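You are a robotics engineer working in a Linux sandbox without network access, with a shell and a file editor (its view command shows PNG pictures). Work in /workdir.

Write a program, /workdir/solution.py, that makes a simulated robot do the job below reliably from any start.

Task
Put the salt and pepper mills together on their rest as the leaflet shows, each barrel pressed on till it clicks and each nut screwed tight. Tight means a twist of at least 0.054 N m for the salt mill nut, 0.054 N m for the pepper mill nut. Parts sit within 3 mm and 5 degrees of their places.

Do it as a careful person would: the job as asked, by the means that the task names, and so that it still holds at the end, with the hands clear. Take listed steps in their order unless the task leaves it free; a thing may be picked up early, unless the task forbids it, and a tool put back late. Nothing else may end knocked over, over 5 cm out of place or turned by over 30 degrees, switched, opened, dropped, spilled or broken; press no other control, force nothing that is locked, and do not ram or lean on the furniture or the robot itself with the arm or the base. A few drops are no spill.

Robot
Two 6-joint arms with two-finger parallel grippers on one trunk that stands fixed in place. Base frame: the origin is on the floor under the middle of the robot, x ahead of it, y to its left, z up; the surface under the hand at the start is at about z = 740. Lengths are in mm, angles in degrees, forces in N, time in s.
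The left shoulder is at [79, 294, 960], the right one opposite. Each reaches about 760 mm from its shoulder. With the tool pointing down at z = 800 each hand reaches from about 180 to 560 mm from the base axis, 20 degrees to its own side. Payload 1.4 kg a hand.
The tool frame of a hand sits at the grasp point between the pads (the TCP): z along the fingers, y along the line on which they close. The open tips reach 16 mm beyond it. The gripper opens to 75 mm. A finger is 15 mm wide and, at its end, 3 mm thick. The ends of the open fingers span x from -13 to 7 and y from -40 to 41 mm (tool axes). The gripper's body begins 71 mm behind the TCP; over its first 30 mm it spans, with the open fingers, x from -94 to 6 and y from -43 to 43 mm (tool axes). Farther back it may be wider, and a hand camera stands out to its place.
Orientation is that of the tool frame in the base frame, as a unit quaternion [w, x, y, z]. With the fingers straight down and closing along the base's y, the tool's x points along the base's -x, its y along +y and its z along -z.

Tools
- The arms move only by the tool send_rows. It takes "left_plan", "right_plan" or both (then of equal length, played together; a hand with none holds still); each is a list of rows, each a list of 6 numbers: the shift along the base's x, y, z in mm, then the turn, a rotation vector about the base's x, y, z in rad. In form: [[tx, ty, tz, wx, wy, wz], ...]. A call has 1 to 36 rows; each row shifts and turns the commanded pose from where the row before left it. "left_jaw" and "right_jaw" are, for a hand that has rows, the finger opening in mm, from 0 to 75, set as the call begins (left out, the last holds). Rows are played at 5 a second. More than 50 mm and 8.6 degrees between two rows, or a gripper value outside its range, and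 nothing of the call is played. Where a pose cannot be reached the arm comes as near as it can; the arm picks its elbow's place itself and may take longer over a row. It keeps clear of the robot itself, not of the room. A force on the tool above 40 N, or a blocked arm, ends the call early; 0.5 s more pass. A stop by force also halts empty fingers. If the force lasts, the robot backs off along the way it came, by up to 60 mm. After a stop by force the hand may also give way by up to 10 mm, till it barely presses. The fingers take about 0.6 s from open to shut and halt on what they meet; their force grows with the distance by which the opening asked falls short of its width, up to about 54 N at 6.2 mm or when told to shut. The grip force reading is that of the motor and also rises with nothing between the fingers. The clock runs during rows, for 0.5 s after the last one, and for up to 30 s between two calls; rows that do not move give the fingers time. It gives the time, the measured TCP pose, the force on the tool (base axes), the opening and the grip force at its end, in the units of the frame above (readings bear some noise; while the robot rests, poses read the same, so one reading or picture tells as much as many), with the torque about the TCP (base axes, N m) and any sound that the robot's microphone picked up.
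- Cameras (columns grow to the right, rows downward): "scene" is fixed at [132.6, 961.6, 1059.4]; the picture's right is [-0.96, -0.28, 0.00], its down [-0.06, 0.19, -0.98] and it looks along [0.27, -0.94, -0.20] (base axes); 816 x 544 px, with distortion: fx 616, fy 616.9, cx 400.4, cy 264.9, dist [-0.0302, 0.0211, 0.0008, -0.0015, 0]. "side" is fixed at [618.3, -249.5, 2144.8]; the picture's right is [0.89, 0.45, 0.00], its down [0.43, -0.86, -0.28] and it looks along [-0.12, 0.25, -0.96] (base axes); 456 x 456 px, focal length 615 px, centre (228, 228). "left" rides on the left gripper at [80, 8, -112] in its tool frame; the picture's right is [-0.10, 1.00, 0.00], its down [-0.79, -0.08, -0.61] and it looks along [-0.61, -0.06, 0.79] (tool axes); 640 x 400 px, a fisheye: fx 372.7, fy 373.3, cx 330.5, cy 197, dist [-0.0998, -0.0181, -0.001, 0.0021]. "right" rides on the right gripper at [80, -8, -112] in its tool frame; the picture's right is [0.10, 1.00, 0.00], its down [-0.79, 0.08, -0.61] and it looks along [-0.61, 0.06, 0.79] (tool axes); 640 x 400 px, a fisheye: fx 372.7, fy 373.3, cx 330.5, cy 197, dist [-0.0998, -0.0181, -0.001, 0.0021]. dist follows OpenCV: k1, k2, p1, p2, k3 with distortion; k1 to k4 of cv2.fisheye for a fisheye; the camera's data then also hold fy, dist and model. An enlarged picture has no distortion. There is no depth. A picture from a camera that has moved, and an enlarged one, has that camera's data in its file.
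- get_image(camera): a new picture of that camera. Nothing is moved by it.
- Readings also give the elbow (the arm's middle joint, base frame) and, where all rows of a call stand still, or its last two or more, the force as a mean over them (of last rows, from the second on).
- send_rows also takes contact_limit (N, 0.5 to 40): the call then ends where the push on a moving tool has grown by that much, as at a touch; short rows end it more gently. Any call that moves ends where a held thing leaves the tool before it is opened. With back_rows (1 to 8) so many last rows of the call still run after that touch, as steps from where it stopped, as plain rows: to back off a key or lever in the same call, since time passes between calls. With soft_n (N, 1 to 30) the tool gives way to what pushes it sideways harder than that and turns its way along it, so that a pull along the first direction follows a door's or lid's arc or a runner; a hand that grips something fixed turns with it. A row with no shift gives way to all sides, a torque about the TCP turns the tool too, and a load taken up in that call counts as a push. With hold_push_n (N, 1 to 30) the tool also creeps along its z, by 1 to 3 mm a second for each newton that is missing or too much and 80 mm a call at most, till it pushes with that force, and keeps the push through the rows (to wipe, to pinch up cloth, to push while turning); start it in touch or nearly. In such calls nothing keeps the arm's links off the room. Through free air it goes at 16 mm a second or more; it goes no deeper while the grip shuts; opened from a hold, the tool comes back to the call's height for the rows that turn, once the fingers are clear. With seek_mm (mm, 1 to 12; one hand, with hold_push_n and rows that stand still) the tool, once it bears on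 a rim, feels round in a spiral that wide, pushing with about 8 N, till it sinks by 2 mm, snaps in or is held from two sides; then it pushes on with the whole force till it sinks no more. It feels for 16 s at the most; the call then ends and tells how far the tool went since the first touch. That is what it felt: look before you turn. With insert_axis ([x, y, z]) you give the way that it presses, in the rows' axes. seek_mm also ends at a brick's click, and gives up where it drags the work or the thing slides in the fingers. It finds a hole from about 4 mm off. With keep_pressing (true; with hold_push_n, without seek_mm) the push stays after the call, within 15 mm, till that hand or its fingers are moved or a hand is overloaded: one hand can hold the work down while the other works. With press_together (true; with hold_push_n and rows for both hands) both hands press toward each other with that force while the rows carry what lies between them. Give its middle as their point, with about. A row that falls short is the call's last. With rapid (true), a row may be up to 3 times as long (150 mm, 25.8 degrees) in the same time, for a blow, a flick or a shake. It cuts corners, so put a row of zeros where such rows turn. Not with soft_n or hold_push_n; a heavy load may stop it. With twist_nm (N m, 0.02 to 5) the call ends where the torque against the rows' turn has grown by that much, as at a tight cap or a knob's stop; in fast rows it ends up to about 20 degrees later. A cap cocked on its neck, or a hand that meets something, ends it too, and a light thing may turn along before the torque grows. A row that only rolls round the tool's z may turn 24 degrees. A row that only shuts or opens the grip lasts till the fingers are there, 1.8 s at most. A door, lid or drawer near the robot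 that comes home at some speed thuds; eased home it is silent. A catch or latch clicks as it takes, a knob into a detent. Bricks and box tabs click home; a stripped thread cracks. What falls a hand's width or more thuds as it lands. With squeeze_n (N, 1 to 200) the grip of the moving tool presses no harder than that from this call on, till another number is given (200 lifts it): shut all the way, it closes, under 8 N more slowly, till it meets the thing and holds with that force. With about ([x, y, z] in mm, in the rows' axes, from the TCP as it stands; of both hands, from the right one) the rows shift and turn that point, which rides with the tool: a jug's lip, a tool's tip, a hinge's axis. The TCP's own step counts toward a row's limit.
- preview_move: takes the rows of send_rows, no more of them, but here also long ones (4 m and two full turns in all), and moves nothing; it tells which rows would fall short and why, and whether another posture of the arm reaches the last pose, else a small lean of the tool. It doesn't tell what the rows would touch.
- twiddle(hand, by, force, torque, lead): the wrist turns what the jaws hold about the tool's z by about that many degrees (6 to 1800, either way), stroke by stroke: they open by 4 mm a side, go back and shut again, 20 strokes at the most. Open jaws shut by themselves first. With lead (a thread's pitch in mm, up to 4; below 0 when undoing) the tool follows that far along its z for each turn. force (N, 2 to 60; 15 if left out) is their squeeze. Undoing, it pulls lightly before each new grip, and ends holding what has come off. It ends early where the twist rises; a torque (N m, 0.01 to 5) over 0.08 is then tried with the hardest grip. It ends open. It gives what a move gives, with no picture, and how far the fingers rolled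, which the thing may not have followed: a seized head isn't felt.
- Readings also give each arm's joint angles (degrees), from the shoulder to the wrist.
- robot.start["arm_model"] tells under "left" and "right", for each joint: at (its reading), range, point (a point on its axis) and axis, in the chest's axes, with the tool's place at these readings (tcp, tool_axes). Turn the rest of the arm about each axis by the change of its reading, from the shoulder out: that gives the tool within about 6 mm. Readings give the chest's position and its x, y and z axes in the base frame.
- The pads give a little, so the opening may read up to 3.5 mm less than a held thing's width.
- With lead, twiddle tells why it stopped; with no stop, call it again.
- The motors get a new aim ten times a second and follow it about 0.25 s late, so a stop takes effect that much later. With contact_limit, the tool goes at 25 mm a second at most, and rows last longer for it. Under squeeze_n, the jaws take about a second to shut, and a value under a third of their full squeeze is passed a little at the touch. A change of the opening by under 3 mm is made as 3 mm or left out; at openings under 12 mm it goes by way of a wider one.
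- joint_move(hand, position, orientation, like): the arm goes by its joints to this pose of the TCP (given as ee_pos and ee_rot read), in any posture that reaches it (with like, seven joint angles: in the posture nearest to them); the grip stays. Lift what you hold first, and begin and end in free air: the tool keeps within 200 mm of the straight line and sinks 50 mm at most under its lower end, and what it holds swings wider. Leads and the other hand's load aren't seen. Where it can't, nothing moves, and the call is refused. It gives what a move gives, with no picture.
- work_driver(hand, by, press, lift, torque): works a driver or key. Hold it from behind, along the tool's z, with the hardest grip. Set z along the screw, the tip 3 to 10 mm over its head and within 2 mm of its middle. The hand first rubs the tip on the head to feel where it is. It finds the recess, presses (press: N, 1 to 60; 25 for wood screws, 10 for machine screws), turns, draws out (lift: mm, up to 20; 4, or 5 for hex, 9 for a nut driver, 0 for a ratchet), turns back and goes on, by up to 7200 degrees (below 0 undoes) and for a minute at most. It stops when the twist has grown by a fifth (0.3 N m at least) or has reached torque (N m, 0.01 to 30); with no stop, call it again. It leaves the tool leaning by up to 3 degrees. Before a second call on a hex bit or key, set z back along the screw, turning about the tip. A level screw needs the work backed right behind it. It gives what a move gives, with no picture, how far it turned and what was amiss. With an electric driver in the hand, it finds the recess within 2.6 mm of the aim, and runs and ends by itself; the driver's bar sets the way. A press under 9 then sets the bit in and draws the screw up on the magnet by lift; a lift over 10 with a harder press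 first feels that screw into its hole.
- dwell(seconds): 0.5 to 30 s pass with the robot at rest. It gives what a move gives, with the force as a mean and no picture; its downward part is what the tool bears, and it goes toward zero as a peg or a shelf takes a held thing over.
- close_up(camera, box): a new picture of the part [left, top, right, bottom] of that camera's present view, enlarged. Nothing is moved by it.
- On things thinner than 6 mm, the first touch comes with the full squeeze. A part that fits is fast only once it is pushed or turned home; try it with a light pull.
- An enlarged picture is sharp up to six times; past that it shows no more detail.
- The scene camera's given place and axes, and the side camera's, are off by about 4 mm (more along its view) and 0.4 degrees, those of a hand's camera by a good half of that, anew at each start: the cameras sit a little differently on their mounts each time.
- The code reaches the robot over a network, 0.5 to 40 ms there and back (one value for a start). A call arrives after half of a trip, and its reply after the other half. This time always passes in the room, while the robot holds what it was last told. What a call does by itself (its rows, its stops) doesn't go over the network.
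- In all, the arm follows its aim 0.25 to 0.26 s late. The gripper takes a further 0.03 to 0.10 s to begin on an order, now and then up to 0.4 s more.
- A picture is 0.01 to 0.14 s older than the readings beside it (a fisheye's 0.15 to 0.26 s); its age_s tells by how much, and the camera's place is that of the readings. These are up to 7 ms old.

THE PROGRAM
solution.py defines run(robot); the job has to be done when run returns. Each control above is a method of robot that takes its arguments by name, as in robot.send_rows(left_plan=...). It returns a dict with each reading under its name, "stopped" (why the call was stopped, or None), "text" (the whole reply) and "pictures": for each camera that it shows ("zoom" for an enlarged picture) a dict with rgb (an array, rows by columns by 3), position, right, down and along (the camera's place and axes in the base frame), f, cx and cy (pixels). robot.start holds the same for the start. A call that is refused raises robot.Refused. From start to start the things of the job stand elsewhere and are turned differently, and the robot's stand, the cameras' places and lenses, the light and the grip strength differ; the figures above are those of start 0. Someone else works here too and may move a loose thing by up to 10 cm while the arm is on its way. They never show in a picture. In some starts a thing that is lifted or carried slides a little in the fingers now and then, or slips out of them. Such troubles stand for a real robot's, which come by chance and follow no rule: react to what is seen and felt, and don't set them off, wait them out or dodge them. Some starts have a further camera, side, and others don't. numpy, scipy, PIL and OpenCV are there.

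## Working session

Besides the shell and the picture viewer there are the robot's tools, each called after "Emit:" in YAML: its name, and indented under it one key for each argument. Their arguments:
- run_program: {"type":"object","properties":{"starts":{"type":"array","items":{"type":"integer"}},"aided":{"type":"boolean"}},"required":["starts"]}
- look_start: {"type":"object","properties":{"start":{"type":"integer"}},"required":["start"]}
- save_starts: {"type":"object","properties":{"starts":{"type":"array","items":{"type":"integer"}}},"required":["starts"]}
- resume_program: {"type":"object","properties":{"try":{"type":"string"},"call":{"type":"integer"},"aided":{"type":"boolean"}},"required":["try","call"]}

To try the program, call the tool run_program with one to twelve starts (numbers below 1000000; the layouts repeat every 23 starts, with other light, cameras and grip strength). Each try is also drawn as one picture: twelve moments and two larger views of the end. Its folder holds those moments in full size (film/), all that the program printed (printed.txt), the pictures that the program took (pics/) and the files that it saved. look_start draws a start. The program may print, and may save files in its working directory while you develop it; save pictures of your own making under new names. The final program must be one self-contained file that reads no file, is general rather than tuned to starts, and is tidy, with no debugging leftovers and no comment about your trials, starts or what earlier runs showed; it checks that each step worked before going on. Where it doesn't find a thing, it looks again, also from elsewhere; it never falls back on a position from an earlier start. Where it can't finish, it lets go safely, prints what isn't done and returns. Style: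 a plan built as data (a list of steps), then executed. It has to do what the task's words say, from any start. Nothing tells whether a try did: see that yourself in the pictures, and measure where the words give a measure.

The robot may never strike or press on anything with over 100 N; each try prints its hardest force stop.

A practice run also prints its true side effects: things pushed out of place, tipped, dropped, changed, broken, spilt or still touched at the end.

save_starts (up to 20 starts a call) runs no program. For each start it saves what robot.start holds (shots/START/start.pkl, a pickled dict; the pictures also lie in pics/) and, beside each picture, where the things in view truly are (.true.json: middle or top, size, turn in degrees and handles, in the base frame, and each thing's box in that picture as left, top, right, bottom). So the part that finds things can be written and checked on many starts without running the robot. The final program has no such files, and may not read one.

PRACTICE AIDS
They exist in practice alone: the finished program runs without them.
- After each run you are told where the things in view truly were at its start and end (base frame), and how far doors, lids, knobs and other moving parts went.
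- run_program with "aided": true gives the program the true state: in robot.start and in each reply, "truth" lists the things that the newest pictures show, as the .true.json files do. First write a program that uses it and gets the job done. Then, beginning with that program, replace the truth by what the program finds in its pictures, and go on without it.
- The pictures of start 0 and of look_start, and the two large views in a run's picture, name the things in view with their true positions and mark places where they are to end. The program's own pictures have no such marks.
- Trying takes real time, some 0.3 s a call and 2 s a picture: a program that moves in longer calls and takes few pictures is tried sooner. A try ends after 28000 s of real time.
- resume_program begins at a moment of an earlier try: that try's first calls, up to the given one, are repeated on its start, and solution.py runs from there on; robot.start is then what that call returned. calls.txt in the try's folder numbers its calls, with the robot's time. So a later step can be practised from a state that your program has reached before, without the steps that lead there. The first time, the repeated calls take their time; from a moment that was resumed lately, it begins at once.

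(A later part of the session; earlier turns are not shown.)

```bash
cd /workdir && cp -r m m_023 && ls && wc -l m/*.py
```

```text
build.py
cal2.py
calib.pkl
calib.py
calib2.pkl
cmdp.py
det.pkl
dev.py
ed.py
errm.py
errm2.py
keys.pkl
lay.py
lg.sh
lr.sh
m
m_018
m_020
m_021
m_022
m_023
mk.sh
mock.py
mont.py
obs.pkl
old
p1.py
p2.py
par.pkl
path285.pkl
pics
replay.py
runs
shapes0.py
shots
solution.py
src
start0
survey.pkl
t_a.py
t_arm.py
t_blk.py
t_burr.py
t_cal.py
t_crop.py
t_dbg.py
t_det.py
t_det2.py
t_det3.py
t_drop.py
t_fin.py
t_fin2.py
t_fr.py
t_j.py
t_key2.py
t_key3.py
t_key3b.py
t_keys.py
t_nut.py
t_obs.py
t_ov.py
t_r.py
t_tone.py
t_x4.py
tapio.py
tr.sh
trk.py
x1.py
x2.py
x3.py
x4.py
x5.py
   210 m/a_geometry.py
   292 m/b_shapes.py
   234 m/c_vision.py
   178 m/d_belief.py
   147 m/e_arm.py
   290 m/f_scene.py
   348 m/g_planner.py
   713 m/h_job.py
  2412 total
```

```bash
cd /workdir && cat m/a_geometry.py m/b_shapes.py
```

```text
"""Put the salt and pepper mills together on their rest.

The hand cameras find the parts by fitting edge models to enlarged pictures. The same fits calibrate
the soft arms as they work. The job is a list of steps; each is planned, done and then checked by eye.
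Lengths are in mm, forces in N and angles in rad unless a name says otherwise.
"""
import itertools
import re
from collections import Counter, namedtuple
from contextlib import suppress

import cv2
import numpy as np
from scipy.linalg import block_diag
from scipy.ndimage import gaussian_filter1d
from scipy.spatial import ConvexHull, cKDTree
from scipy.spatial.distance import cdist
from scipy.spatial.transform import Rotation

DEG = np.pi / 180
TABLE = 740.0
UP = np.array([0.0, 0.0, 1.0])


class Trouble(Exception):
    """A move or a check did not come out as planned."""


class NoPath(Trouble):
    """An arm has no free way to a pose, and has not moved."""


class Slip(Trouble):
    """A move was ended because the fingers lost their hold."""


class Hopeless(Exception):
    """Trying again would not help."""


# ---------------------------------------------------------------- rigid motions

def unit(v):
    return v / (np.linalg.norm(v, axis=-1, keepdims=True) + 1e-12)


def wrap(angle, period=2 * np.pi):
    return (angle + period / 2) % period - period / 2


def spin(axis, angle):
    """Poses that turn about a coordinate axis, one for each angle."""
    angle = np.asarray(angle, float)
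    i, j = (axis + 1) % 3, (axis + 2) % 3
    out = np.zeros(angle.shape + (4, 4))
    out[..., axis, axis] = out[..., 3, 3] = 1
    out[..., i, i] = out[..., j, j] = np.cos(angle)
    out[..., j, i] = np.sin(angle)
    out[..., i, j] = -np.sin(angle)
    return out


def shift(x=0.0, y=0.0, z=0.0):
    """Poses that shift, one for each set of distances."""
    x, y, z = np.broadcast_arrays(x, y, z)
    out = np.zeros(x.shape + (4, 4)) + np.eye(4)
    out[..., 0, 3], out[..., 1, 3], out[..., 2, 3] = x, y, z
    return out


def pose(position, rotation):
    out = np.eye(4)
    out[:3, :3], out[:3, 3] = rotation, position
    return out


def inverse(T):
    out = np.array(T)
    out[..., :3, :3] = np.swapaxes(T[..., :3, :3], -1, -2)
    out[..., :3, 3] = -np.einsum('...ji,...j->...i', T[..., :3, :3], T[..., :3, 3])
    return out


def carry(T, points):
    """The points as moved by each pose."""
    return points @ np.swapaxes(T[..., :3, :3], -1, -2) + T[..., None, :3, 3]


def from_twist(x):
    return pose(x[:3], cv2.Rodrigues(np.array(x[3:], float))[0])


def to_twist(T):
    return np.r_[T[:3, 3], Rotation.from_matrix(T[:3, :3]).as_rotvec()]


def adjoint(T):
    """Takes a small twist from the frame T to the frame that T is given in."""
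    out = np.zeros((6, 6))
    out[:3, :3] = out[3:, 3:] = T[:3, :3]
    out[:3, 3:] = np.cross(T[:3, 3], T[:3, :3].T).T
    return out


def between(A, B, part):
    """The pose that lies this part of the way from A to B."""
    return A @ from_twist(to_twist(inverse(A) @ B) * part)


def aligned(T, axis):
    """T, turned about its origin by the least angle that puts its z along the axis."""
    turn = np.cross(T[:3, 2], axis)
    turn = unit(turn) * np.arctan2(np.linalg.norm(turn), T[:3, 2] @ axis)
    return pose(T[:3, 3], cv2.Rodrigues(turn)[0] @ T[:3, :3])


def swung(centre, angle):
    """The motions that turn things about the upright line through the centre, one for each angle."""
    return shift(*centre) @ spin(2, angle) @ shift(*-centre)


def tilt(T):
    return np.arccos(np.clip(T[2, 2], -1, 1))


def heading(T):
    return np.arctan2(T[1, 0], T[0, 0])


def tool_turn(yaw, pitch):
    """The tool pointing down, then leant by pitch toward the direction yaw."""
    return spin(2, yaw) @ spin(1, np.pi - pitch)


# ---------------------------------------------------------------- the arms' build

SIDES = {'left': -1, 'right': 1}
JOINT_LOW = np.array([-148, -88, 2, -88, 2, -118]) * DEG
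JOINT_HIGH = np.array([173, 118, 175, 88, 178, 118]) * DEG
STIFFNESS = np.array([80, 80, 80, 11, 10, 10]) * 1000.0
UPPER_ARM, FOREARM, WRIST, HAND = 264.0, np.array([-60.0, 0, 245]), 74.0, np.array([44.0, 0, 166.5])
MASSES = (0, 1.47, 1.0, 0.47, 0.4, 0.6)


def shoulder(side):
    return np.array([60.0, -300.0 * SIDES[side], 960.0])


def links(side, q):
    """The frames of the six joints and of the tool, for each set of joint angles."""
    m = SIDES[side]
    frames = [shift(*shoulder(side)) @ spin(2, m * q[..., 0])]
    frames.append(frames[-1] @ shift(x=20) @ spin(1, q[..., 1]))
    frames.append(frames[-1] @ shift(z=UPPER_ARM) @ spin(1, q[..., 2]))
    frames.append(frames[-1] @ shift(*FOREARM) @ spin(1, q[..., 3]))
    frames.append(frames[-1] @ shift(z=WRIST) @ spin(0, m * (q[..., 4] - np.pi / 2)))
    frames.append(frames[-1] @ spin(2, m * q[..., 5]))
    frames.append(frames[-1] @ shift(*HAND))
    return frames


def forward(side, q):
    return links(side, q)[-1]


def joint_twists(side, q):
    """One column for each joint: the twist, in base axes about the origin, that a turn of it gives."""
    m = SIDES[side]
    frames = links(side, q)
    axes = np.array([s * F[:3, k] for F, k, s in zip(frames, (2, 1, 1, 1, 0, 2), (m, 1, 1, 1, m, m))])
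    return np.r_[np.cross([F[:3, 3] for F in frames[:6]], axes).T, axes.T]


def jacobian(side, q):
    """One column for each joint: the shift of the TCP and the turn of the tool, in base axes."""
    return adjoint(shift(*-forward(side, q)[:3, 3])) @ joint_twists(side, q)


def rises(side, q, point):
    """How fast each joint raises a point of the hand."""
    return (adjoint(shift(*-carry(forward(side, q), point[None])[0])) @ joint_twists(side, q))[2]


def gravity_torques(side, q):
    at = [F[:3, 3] for F in links(side, q)]
    centres = [at[0], (at[1] + at[2]) / 2, (at[2] + at[3]) / 2, 0.3 * at[3] + 0.7 * at[4], at[4],
               carry(forward(side, q), np.array([[-38.0, 0, -100]]))[0]]
    twists = joint_twists(side, q)
    rise = twists[2] + np.cross(twists[3:].T[None], np.array(centres)[:, None])[..., 2]
    return -9.81e-3 * (np.tril(rise) * np.array(MASSES)[:, None]).sum(0)


def joints_for(side, T):
    """Joint angles for each tool pose, and the room that they leave: below 0 it is out of reach."""
    m = SIDES[side]
    wrist = T[..., :3, 3] - T[..., :3, :3] @ HAND - shoulder(side)
    swing = np.arctan2(wrist[..., 1], wrist[..., 0])
    L = spin(2, -swing) @ T
    nod = np.arctan2(L[..., 0, 2], L[..., 2, 2]) % (2 * np.pi)
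    out = np.hypot(wrist[..., 0], wrist[..., 1]) - 20 - WRIST * np.sin(nod)
    high = wrist[..., 2] - WRIST * np.cos(nod)
    length = np.linalg.norm(FOREARM)
    cosine = (out ** 2 + high ** 2 - UPPER_ARM ** 2 - length ** 2) / (2 * UPPER_ARM * length)
    bend = np.arccos(np.clip(cosine, -1, 1))
    q2 = np.arctan2(out, high) - np.arctan2(length * np.sin(bend), UPPER_ARM + length * np.cos(bend))
    q3 = bend + np.arctan2(-FOREARM[0], FOREARM[2])
    q = np.stack([m * swing, q2, q3, nod - q2 - q3, np.pi / 2 - m * np.arcsin(np.clip(L[..., 1, 2], -1, 1)),
                  m * np.arctan2(L[..., 1, 0], L[..., 1, 1])], -1)
    room = np.minimum(q - JOINT_LOW, JOINT_HIGH - q).min(-1)
    return q, np.minimum(room, np.where(cosine < 1, 0.6 * (bend - 6 * DEG), -1))
from a_geometry import *


# ---------------------------------------------------------------- shapes of the things

Edges = namedtuple('Edges', 'points tangents')


def pick_edges(edges, chosen):
    return Edges(edges.points[chosen], edges.tangents[chosen])


def join_edges(parts):
    return Edges(*(np.concatenate(field) for field in zip(*parts)))


def moved_edges(T, edges):
    return Edges(carry(T, edges.points), edges.tangents @ np.swapaxes(T[..., :3, :3], -1, -2))


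def polyline(corners, step=1.0):
    """Edge samples along straight lines from corner to corner."""
    parts = []
    for a, b in itertools.pairwise(np.array(corners, float)):
        count = max(1, round(np.linalg.norm(b - a) / step))
        parts.append(Edges(a + (b - a) * ((np.arange(count) + 0.5) / count)[:, None], np.tile(unit(b - a), (count, 1))))
    return join_edges(parts)


def arc(centre, radius, step, start=0.0, sweep=2 * np.pi):
    count = max(3, round(radius * sweep / step))
    a = start + sweep * (np.arange(count) + 0.5) / count
    return Edges(centre + radius * np.c_[np.cos(a), np.sin(a), 0 * a], np.c_[-np.sin(a), np.cos(a), 0 * a])


def grid(*axes):
    return np.stack(np.meshgrid(*axes, indexing='ij'), -1).reshape(-1, len(axes))


def box_corners(low, high):
    return grid(*zip(low, high)).astype(float)


def box_edges(low, high, eye, step=1.0):
    """The edges of a box that border on a face turned to the eye."""
    parts = []
    for a, b in itertools.combinations(box_corners(low, high), 2):
        shared = a == b
        if shared.sum() == 2 and (shared & np.where(a == low, eye < a, eye > a)).any():
            parts.append(polyline([a, b], step))
    return join_edges(parts)


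def evened(edges, eye, centre, step):
    """One sample at the most for each small cell of the view from the eye."""
    cells = np.round(unit(edges.points - eye) * np.linalg.norm(eye - centre) / step) @ [1, 4e3, 16e6]
    return pick_edges(edges, np.sort(np.unique(cells, return_index=True)[1]))


class Hull:
    """The convex hull of some corners."""

    def __init__(self, corners):
        self.corners = np.array(corners, float)
        self.planes = np.unique(np.round(ConvexHull(corners).equations, 4), axis=0)

    def distance(self, points):
        return (points @ self.planes[:, :3].T + self.planes[:, 3]).max(-1)

    def hides(self, eye, points, grow=-0.1):
        slope = (points - eye) @ self.planes[:, :3].T
        slope[np.abs(slope) < 1e-9] = 1e-9
        cut = (grow - self.planes[:, :3] @ eye - self.planes[:, 3]) / slope
        return np.where(slope < 0, cut, 0).max(1) < np.where(slope > 0, cut, 1).min(1).clip(None, 1)


class Block(Hull):
    """A box with the lines that mark it out in a picture; they repeat every period round its z."""
    round = False
    key_period = None

    def __init__(self, low, high, lines, period):
        super().__init__(box_corners(low, high))
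        self.lines, self.period = join_edges(lines), period
        self.centre, self.restings = self.corners.mean(0), [np.eye(4)]
        self.skin = grid(*(np.linspace(a, b, round((b - a) / 10) + 1) for a, b in zip(low[:2], high[:2])), high[2:])

    def edges(self, eye, key=None):
        return self.lines


class Lathe:
    """A turned part, given by its section as (radius, height) corners, counter-clockwise.

    A keyed part also has features that repeat every key_period round its axis; key(eye) gives their edges.
    The bands (radius, bottom, top) are the cylinders that the hand has to keep clear of.
    """
    round = True

    def __init__(self, section, key=None, key_period=None, bands=None):
        self.section = np.array(section, float)
        self.key, self.key_period = key, key_period
        self.radius, self.height = self.section.max(0)
        self.bands = bands or [(self.radius, 0, self.height)]
        self.corners = box_corners((-self.radius, -self.radius, 0), (self.radius, self.radius, self.height))
        self.centre = self.corners.mean(0)
        self.sides = np.roll(self.section, -1, 0) - self.section
        self.normals = unit(self.sides[:, ::-1] * [1, -1])
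        self.sharp = (self.normals * np.roll(self.normals, 1, 0)).sum(1) < 0.85
        self.step = min(1.3, self.radius / 12)
        self.side_of, self.part_of = self._spread(np.linalg.norm(self.sides, axis=1) / self.step)
        self.corner_of, turn = self._spread(self.section[:, 0] * 2 * np.pi / self.step)
        self.angle_of = 2 * np.pi * turn
        self.solid = np.zeros((int(self.height * 10) + 21, int(self.radius * 10) + 11), np.uint8)
        cv2.fillPoly(self.solid, [np.round((self.section + [0, 1]) * 10).astype(np.int32)], 1)
        self.solid = cv2.erode(self.solid, np.ones((3, 3), np.uint8))
        self.skin = np.concatenate([arc((0, 0, z), radius, 9).points for radius, bottom, top in self.bands
                                    for z in np.linspace(bottom, top, int((top - bottom) / 9) + 2)])
        self.restings = self._restings()

    def _restings(self):
        """The ways in which it can lie on a level top, upright first."""
        heights, radii = np.nonzero(self.solid)
        balance = np.array([0, np.average(heights, weights=radii) / 10 - 1])
        hull, poses = ConvexHull(np.r_[self.section, self.section * [-1, 1]]), []
        for (a, b), (out, up, offset) in zip(hull.points[hull.simplices], hull.equations):
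            if out > -1e-6 and (balance - a) @ (b - a) > 0 > (balance - b) @ (b - a):
                poses.append(shift(z=-offset) @ spin(1, np.arctan2(abs(out), -up)))
        return [shift(x=-carry(T, self.centre[None])[0, 0]) @ T for T in sorted(poses, key=tilt)]

    @staticmethod
    def _spread(counts):
        counts = np.ceil(counts).astype(int)
        return np.repeat(np.arange(len(counts)), counts), np.concatenate([(np.arange(n) + 0.5) / max(n, 1) for n in counts])

    def hides(self, eye, points):
        ray = unit(eye - points)
        a = np.maximum((ray[:, :2] ** 2).sum(1), 1e-6)
        b = (ray[:, :2] * points[:, :2]).sum(1) / a
        half = np.sqrt(np.maximum(b ** 2 - ((points[:, :2] ** 2).sum(1) - self.radius ** 2) / a, 0))
        ends = np.sort((np.array([0, self.height]) - points[:, 2:]) / (ray[:, 2:] + 1e-9), axis=1)
        first, last = np.maximum(np.maximum(-b - half, ends[:, 0]), 0.5), np.minimum(-b + half, ends[:, 1])
        X = points[:, None] + ray[:, None] * (first[:, None] + (last - first)[:, None] * np.linspace(0, 1, 24) ** 1.5)[..., None]
        rows = np.clip(X[..., 2] * 10 + 10.5, 0, self.solid.shape[0] - 1).astype(int)
        columns = np.minimum(np.hypot(X[..., 0], X[..., 1]) * 10 + 0.5, self.solid.shape[1] - 1).astype(int)
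        return (last > first) & self.solid[rows, columns].any(1)

    def turned_edges(self, eye):
        """The outline and the creases of the turned body, hidden or not."""
        out, bearing = np.hypot(eye[0], eye[1]), np.arctan2(eye[1], eye[0])
        at = self.section[self.side_of] + self.sides[self.side_of] * self.part_of[:, None]
        normal = self.normals[self.side_of]
        cosine = (at[:, 0] * normal[:, 0] - normal[:, 1] * (eye[2] - at[:, 1])) / (normal[:, 0] * out + 1e-9)
        grazed = (np.abs(cosine) < 1) & (normal[:, 0] > 0)
        along = unit(self.sides[self.side_of[grazed]])
        parts = []
        for sign in (1, -1):
            a = bearing + sign * np.arccos(cosine[grazed])
            parts.append(Edges(*(np.c_[v[:, 0] * np.cos(a), v[:, 0] * np.sin(a), v[:, 1]] for v in (at[grazed], along))))
        at = self.section[self.corner_of]
        to_eye = np.c_[out * np.cos(self.angle_of - bearing) - at[:, 0], eye[2] - at[:, 1]]
        after, before = ((to_eye * self.normals[self.corner_of - k]).sum(1) > 0 for k in (0, 1))
        shown = (after != before) | (self.sharp[self.corner_of] & after)
        at, a = at[shown], self.angle_of[shown]
        parts.append(Edges(np.c_[at[:, 0] * np.cos(a), at[:, 0] * np.sin(a), at[:, 1]], np.c_[-np.sin(a), np.cos(a), 0 * a]))
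        return join_edges(parts)

    def edges(self, eye, key=None):
        edges = self.turned_edges(eye)
        return evened(pick_edges(edges, ~self.hides(eye, edges.points)), eye, self.centre, self.step)

    def wall(self, eye):
        """Samples on the outer wall of the lowest band where it is turned to the eye, and how squarely it faces it."""
        at = self.section[self.side_of] + self.sides[self.side_of] * self.part_of[:, None]
        normal, (_, bottom, top) = self.normals[self.side_of], self.bands[0]
        chosen = (normal[:, 0] > 0.9) & (np.abs(at[:, 1] - (bottom + top) / 2) < 0.36 * (top - bottom))
        facing = unit([np.hypot(*eye[:2]), eye[2]] - at[chosen].mean(0)) @ normal[chosen].mean(0)
        arcs = [arc((0, 0, z), radius, radius / 5, np.arctan2(eye[1], eye[0]) - 0.9, 1.8) for radius, z in at[chosen]]
        return join_edges(arcs), max(facing, 0)

    def key_edges(self, eye, angle):
        turns = spin(2, angle + np.arange(0, 2 * np.pi - 0.01, self.key_period))
        return join_edges([moved_edges(T, self.key(self, eye @ T[:3, :3])) for T in turns])

    def distance(self, points):
        out, best = np.hypot(points[..., 0], points[..., 1]), np.inf
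        for radius, bottom, top in self.bands:
            a, b = out - radius, np.maximum(bottom - points[..., 2], points[..., 2] - top)
            best = np.minimum(best, np.hypot(np.maximum(a, 0), np.maximum(b, 0)) + np.minimum(np.maximum(a, b), 0))
        return best


class Shaft(Lathe):
    """The shaft: turned at both ends, with a square bar between them."""

    def edges(self, eye, key=None):
        edges = super().edges(eye)
        if key is None:
            return edges
        z = edges.points[:, 2]
        return join_edges([pick_edges(edges, (z < BAR_BOTTOM - 0.1) | (z > BAR_TOP + 0.1)), self.key_edges(eye, key)])


def slot_edges(shape, eye):
    """The walls of a slot in the foot's spigot, and the side of the bridge below it."""
    parts = [polyline([(BRIDGE, -10, BRIDGE_TOP), (BRIDGE, 10, BRIDGE_TOP)], 1.0)]
    for y in (-SLOT / 2, SLOT / 2):
        parts.append(polyline([(18, y, 28), (21.3, y, 28)], 0.4))
        if eye[1] * y < y * y:
            parts.append(polyline([(17, y, 20), (22.3, y, 20)], 0.8))
        for x in (17, 22.3):
            if eye[1] * y < y * y or (eye[0] > x) == (x > 20):
                parts.append(polyline([(x, y, 20), (x, y, 27)], 0.8))
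    edges = join_edges(parts)
    return pick_edges(edges, ~shape.hides(eye, edges.points + 6 * unit(eye - edges.points)))


def lug_edges(shape, eye):
    edges = box_edges((16.9, -LUG / 2, LUG_BOTTOM), (LUG_OUT, LUG / 2, LUG_TOP), eye, 0.5)
    return pick_edges(edges, ~shape.hides(eye, edges.points))


def square_hole_edges(shape, eye):
    return polyline([(SQUARE / 2, -SQUARE / 2, 36), (SQUARE / 2, SQUARE / 2, 36)], 0.4)


def bar_edges(shape, eye):
    a = BAR / 2
    edges = join_edges([polyline([(a, a, BAR_BOTTOM), (a, a, BAR_TOP)], 1.1), polyline([(a, -a, BAR_TOP), (a, a, BAR_TOP)], 1.1)])
    return pick_edges(edges, np.full(len(edges.points), eye[0] > a or eye[1] > a))


def rounded_rectangle(a, b, z, radius):
    lines = []
    for k, (x, y) in enumerate(((1, 1), (-1, 1), (-1, -1), (1, -1))):
        lines.append(arc((x * (a - radius), y * (b - radius), z), radius, 2.0, k * np.pi / 2, np.pi / 2))
        ends = [(x * a, radius - b, z), (x * a, b - radius, z)] if x == y else [(radius - a, y * b, z), (a - radius, y * b, z)]
        lines.append(polyline(ends, 2.0))
    return lines


def rest_lines():
    """The rest's outline, its two recesses and the dot beside each."""
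    circles = [arc((x + dx, y, 20), radius, 2.0) for x in (-50, 50) for dx, y, radius in ((0, 9.5, 28.15), (-28, -36, 8))]
    return rounded_rectangle(100, 52, 20, 12.4) + circles


def finger_lines():
    """The outline of the open fingertips as the hand's camera sees it."""
    corners = (((5.2, 37.5, 12.7), (-6.6, 37.5, 11.7), (-27.1, 37.5, -15.7)),
               ((5.55, 40.23, 13.5), (5.9, 41.83, 3.3), (6.5, 44.37, -13.7)), ((5.2, 37.7, 12.7), (5.2, 38.9, 12.7)))
    return [polyline(np.array(line) * (1, sign, 1), step) for sign in (-1, 1) for line, step in zip(corners, (1, 1, 0.2))]


SLOT, LUG, LUG_BOTTOM, LUG_TOP, LUG_OUT, SQUARE = 6.8, 5.8, 5.2, 11.3, 21.5, 6.4
BRIDGE, BRIDGE_TOP, BAR, BAR_BOTTOM, BAR_TOP = 8.6, 4.0, 5.85, 25.5, 138.0
SHAPES = {
    'rest': Block((-100, -52, 0), (100, 52, 20), rest_lines(), 2 * np.pi),
    'holder': Block((-62, -26, 0), (62, 26, 18), rounded_rectangle(62, 26, 18, 5), np.pi),
    'fingers': Block((-28, -45, -16), (7, 45, 16), finger_lines(), 2 * np.pi),
    'foot': Lathe([(3.2, 0), (26.2, 0), (27, 0.8), (27, 20), (22.5, 20), (22.5, 27), (21.5, 28), (18.25, 28), (17.25, 27),
                   (17.25, 16), (13, 16), (13, 4), (4.3, 4), (3.2, 3)], slot_edges, np.pi, [(27, 0, 20), (22.5, 20, 28)]),
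    'shaft': Shaft([(0, 0), (2.2, 0), (3, 0.8), (3, 3.6), (11.4, 3.6), (11.4, 8), (6.35, BAR_BOTTOM), (3.6, BAR_BOTTOM), (3.6, BAR_TOP),
                    (2.4, BAR_TOP), (2.4, 149.3), (1.7, 150), (0, 150)], bar_edges, np.pi / 2, [(11.4, 4, 26), (4.2, 0, 150)]),
    'ring': Lathe([(13, 0), (16.2, 0), (17, 0.8), (17, 22), (10.5, 22), (10.5, 14), (12.3, 0.8)], lug_edges, np.pi,
                  [(17, 0, 22), (LUG_OUT, LUG_BOTTOM, LUG_TOP)]),
    'sleeve': Lathe([(5.5, 0), (7.5, 0), (7.5, 22), (5.5, 22), (4.5, 21), (4.5, 1)]),
    'barrel': Lathe([(23.8, 0), (27, 0), (27, 12), (25.8, 20), (24, 28), (22.9, 36), (22.2, 44), (22.05, 52), (22.5, 60),
                     (23.4, 68), (24.8, 76), (25.5, 81), (25, 84), (16, 84), (16, 60), (17.3, 10), (23.8, 10)],
                    bands=[(27, 0, 24), (24, 24, 72), (25.5, 72, 84)]),
    'collar': Lathe([(6, 0), (14.2, 0), (15, 0.8), (15, 7), (21, 7), (21, 10), (12, 10), (12, 18), (11, 19), (4.5, 19),
                     (4.5, 1.5)], bands=[(21, 0, 10), (12, 10, 19)]),
    'head': Lathe([(0, 0), (24, 0), (25.2, 3), (25.7, 7), (25.9, 12), (26, 17), (25.35, 22), (23.9, 26), (21.55, 29),
                   (18.8, 32), (11, 34.7), (6, 35.7), (0, 36)], square_hole_edges, np.pi / 2),
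    'nut': Lathe([(0, 0), (7.3, 0), (7.3, 3), (9.8, 5), (9.8, 15), (7, 18), (0, 18)]),
}

# How each part is handled. seat: its height over the floor of the recess. entries: the heights above the seat
# at which it enters another thing closely. slides: the height at which it may be let go. grips: the heights on the part
# at which it is taken from its top and from its bottom. width: its width there.
Handling = namedtuple('Handling', 'seat entries slides grips width')
PARTS = {
    'foot': Handling(0, [(7, 'rest')], 3, (17.5, 6), 54),
    'shaft': Handling(0.7, [(12, 'foot')], 2.5, (72, 72), 6),
    'ring': Handling(16, [(12, 'foot')], 4.3, (20.5, 2), 34),
    'sleeve': Handling(27.5, [(124, 'shaft')], 35, (15, 7), 15),
    'barrel': Handling(20, [(8, 'foot')], 9.5, (46, 46), 46),
    'collar': Handling(97, [(54, 'shaft'), (7, 'barrel')], 3.5, (20, -1.5), 28),
    'head': Handling(107, [(44, 'shaft')], 5, (14, 12), 52),
    'nut': Handling(143, [(8, 'shaft')], 9.5, (12, 8), 19.6),
}
HOVER, SHAFT_TIP = 40, 151
```

```bash
cd /workdir && cat m/e_arm.py
```

```text
from d_belief import *


# ---------------------------------------------------------------- one arm: its moves and its pictures

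GRIP_POINT = np.array([-1.0, 0, 8])
WIDE_BOX = [180, 0, 480, 300]


def parking(side):
    return shift(250, -370 * SIDES[side], 990) @ tool_turn(0, 0)


def paced(side, corners, pace):
    """Rows of joint angles along a path through the corners; they start and end gently."""
    dense = np.concatenate([np.linspace(a, b, 12, endpoint=False) for a, b in itertools.pairwise(corners)] + [corners[-1:]])
    T = forward(side, dense)
    moves = np.linalg.norm(np.diff(T[:, :3, 3], axis=0), axis=1)
    turns = Rotation.from_matrix(T[1:, :3, :3] @ np.swapaxes(T[:-1, :3, :3], 1, 2)).magnitude()
    along = np.r_[0, np.cumsum(np.maximum(moves, 330 * np.maximum(turns, np.abs(np.diff(dense, axis=0)).max(1))) + 1e-6)]
    count = int(along[-1] / pace) + 3
    speeds = np.minimum(np.minimum(np.arange(1, count + 1), np.arange(count, 0, -1) - 0.4), 3)
    marks = np.cumsum(speeds) / speeds.sum() * along[-1]
    return np.array([np.interp(marks, along, joint) for joint in dense.T]).T


class Arm:
    """An arm is sent to its aim (joint angles) plus a trim, which makes up for its sag and friction.

    Its station is the pose in which it will wait while the other arm works.
    """

    def __init__(self, robot, belief, side):
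        self.robot, self.side, self.reply = robot, side, robot.start
        self.hand = Hand(belief, side, joint_readings(side, robot.start))
        self.aim, self.trim, self.sent = self.hand.q, np.zeros(6), forward(side, self.hand.q)
        self.lens = robot.start['pictures'][side]
        mount = camera_mount(side)
        mount[:3, 3] = carry(inverse(self.sent), self.lens['position'][None])[0]
        self.camera = Frame(belief, self.hand, mount, spread(2.3, 2.3, 2.3, 0.3, 0.3, 0.3))
        self.held, self.jaw, self.clicked = None, 75.0, False
        self.station, self.parked = parking(side), False

    @property
    def opening(self):
        return self.reply[f'{self.side}_opening']

    @property
    def wrench(self):
        force = self.reply.get(f'{self.side}_mean force', self.reply[f'{self.side}_force'])
        return np.r_[force, 1000 * np.array(self.reply[f'{self.side}_moment'])]

    def play(self, path, jaw=None, **options):
        """Plays joint angles, one row each, and takes in the readings."""
        if jaw is not None:
            self.jaw = options[f'{self.side}_jaw'] = float(np.clip(jaw, 0, 75))
        for part in np.array_split(np.array(path), (len(path) + 35) // 36):
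            poses = [self.sent, *forward(self.side, part + self.trim)]
            rows = [step_between(a, b).round(6).tolist() for a, b in itertools.pairwise(poses)]
            try:
                self.reply = self.robot.send_rows(**{f'{self.side}_plan': rows}, **options)
            except self.robot.Refused as refusal:
                raise Trouble(f'a move of the {self.side} arm was refused: {refusal}') from refusal
            self.aim, self.sent, self.parked = part[-1], poses[-1], False
            self.clicked |= bool(re.search('heard.*(click|snap)', self.reply['text']))
            q = joint_readings(self.side, self.reply)
            short = 'out of reach' in self.reply['text'] and np.linalg.norm((forward(self.side, q) - self.sent)[:3, 3]) > 8
            if self.reply['stopped'] or short:
                self.hand.follow([q])
                self.aim, self.sent = q - self.trim, forward(self.side, q)
                why = self.reply['stopped'] or 'out of reach'
                raise (Slip if 'left the tool' in why else Trouble)(f'the {self.side} arm was stopped: {why}')
            self.hand.follow(part - part[-1] + q)

    def hold(self, rows, **options):
        self.play([self.aim] * rows, **options)

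    def open(self, jaw):
        for _ in range(3):
            with suppress(Slip):
                self.hold(3, jaw=jaw)
            if self.opening > self.jaw - 5:
                return
        raise Trouble(f'the fingers of the {self.side} hand do not open')

    def relax(self):
        """Takes all push off the hand where it is."""
        self.move([self.hand.q], 20, still=0)

    def has(self, part):
        """Whether the fingers are as far apart as they are round this part."""
        return max(PARTS[part.kind].width - 8, 2.5) < self.opening < 2 * max(part.shape.bands)[0] + 2

    def rebase(self, part=0.8, wanted=None):
        """Trims by a part of the lag behind the aim, or behind the wanted angles; the next move makes up for it."""
        trim = np.clip(self.trim + part * ((self.aim if wanted is None else wanted) - self.hand.q), -2 * DEG, 2 * DEG)
        self.trim, self.aim = trim, self.aim + self.trim - trim

    def reaches(self, T):
        return self.hand.readings_for(T)[1] > 2 * DEG

    def joints(self, T, push=0.0, point=GRIP_POINT):
        """The joint angles to ask for so that the hand has the pose while it pushes straight down at the point."""
        q, room = self.hand.readings_for(T)
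        if room < 0:
            raise Trouble(f'a pose is beyond the reach of the {self.side} arm')
        return q - push * rises(self.side, q, point) / STIFFNESS if push else q

    def move(self, corners, pace=32, still=2, **options):
        """Goes through the corners. Pictures are a little late, so the last rows stand still."""
        self.play([*paced(self.side, np.array([self.aim, *corners]), pace), *[corners[-1]] * still], **options)

    def glide(self, T, pace=12, **options):
        """Moves the hand along a straight line."""
        start = self.hand.pose
        count = int(np.linalg.norm(T[:3, 3] - start[:3, 3]) / 15) + 1
        self.move([self.joints(between(start, T, (k + 1) / count)) for k in range(count)], pace, 1, **options)

    def miss(self, T, point=GRIP_POINT):
        """How far a point of the hand is from where the pose would put it."""
        return (carry(self.hand.pose, point[None]) - carry(T, point[None]))[0]

    def settle(self, T, point=GRIP_POINT, tolerance=1.1):
        """Works the hand onto a pose in free air, against the friction of its joints."""
        for _ in range(5):
            if np.linalg.norm(self.miss(T, point)) < tolerance:
                return
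            self.rebase()
            self.play([self.joints(T)])

    def picture(self, points=None):
        """An enlarged picture that holds the points, or a wide one. An outstretched arm is slow to come to rest."""
        if self.hand.q[2] < 36 * DEG:
            self.hold(2)
        box = WIDE_BOX
        if points is not None:
            seen = carry(inverse(self.camera.pose), points)
            flat = np.clip(seen[:, :2] / np.maximum(seen[:, 2:], 10), (-0.9, -0.6), (0.9, 0.4))
            half = max(0.55 * np.ptp(flat, axis=0).max(), 50 / max(seen[:, 2].mean(), 100), 0.15)
            middle = (flat.min(0) + flat.max(0)) / 2
            middle[1] = max(middle[1], half - 0.62)
            lens = self.lens
            K = np.array([[lens['f'], 0, lens['cx']], [0, lens['fy'], lens['cy']], [0, 0, 1]])
            corners = cv2.fisheye.distortPoints((middle + half * grid([-1, 1], [-1, 1]))[None], K, lens['dist'])[0]
            box = [corners[:2, 0].mean(), corners[::2, 1].mean(), corners[2:, 0].mean(), corners[1::2, 1].mean()]
            box = np.clip(np.round(box), 0, [640, 400] * 2).astype(int).tolist()
        return View(self.robot.close_up(camera=self.side, box=box)['pictures']['zoom'])
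```

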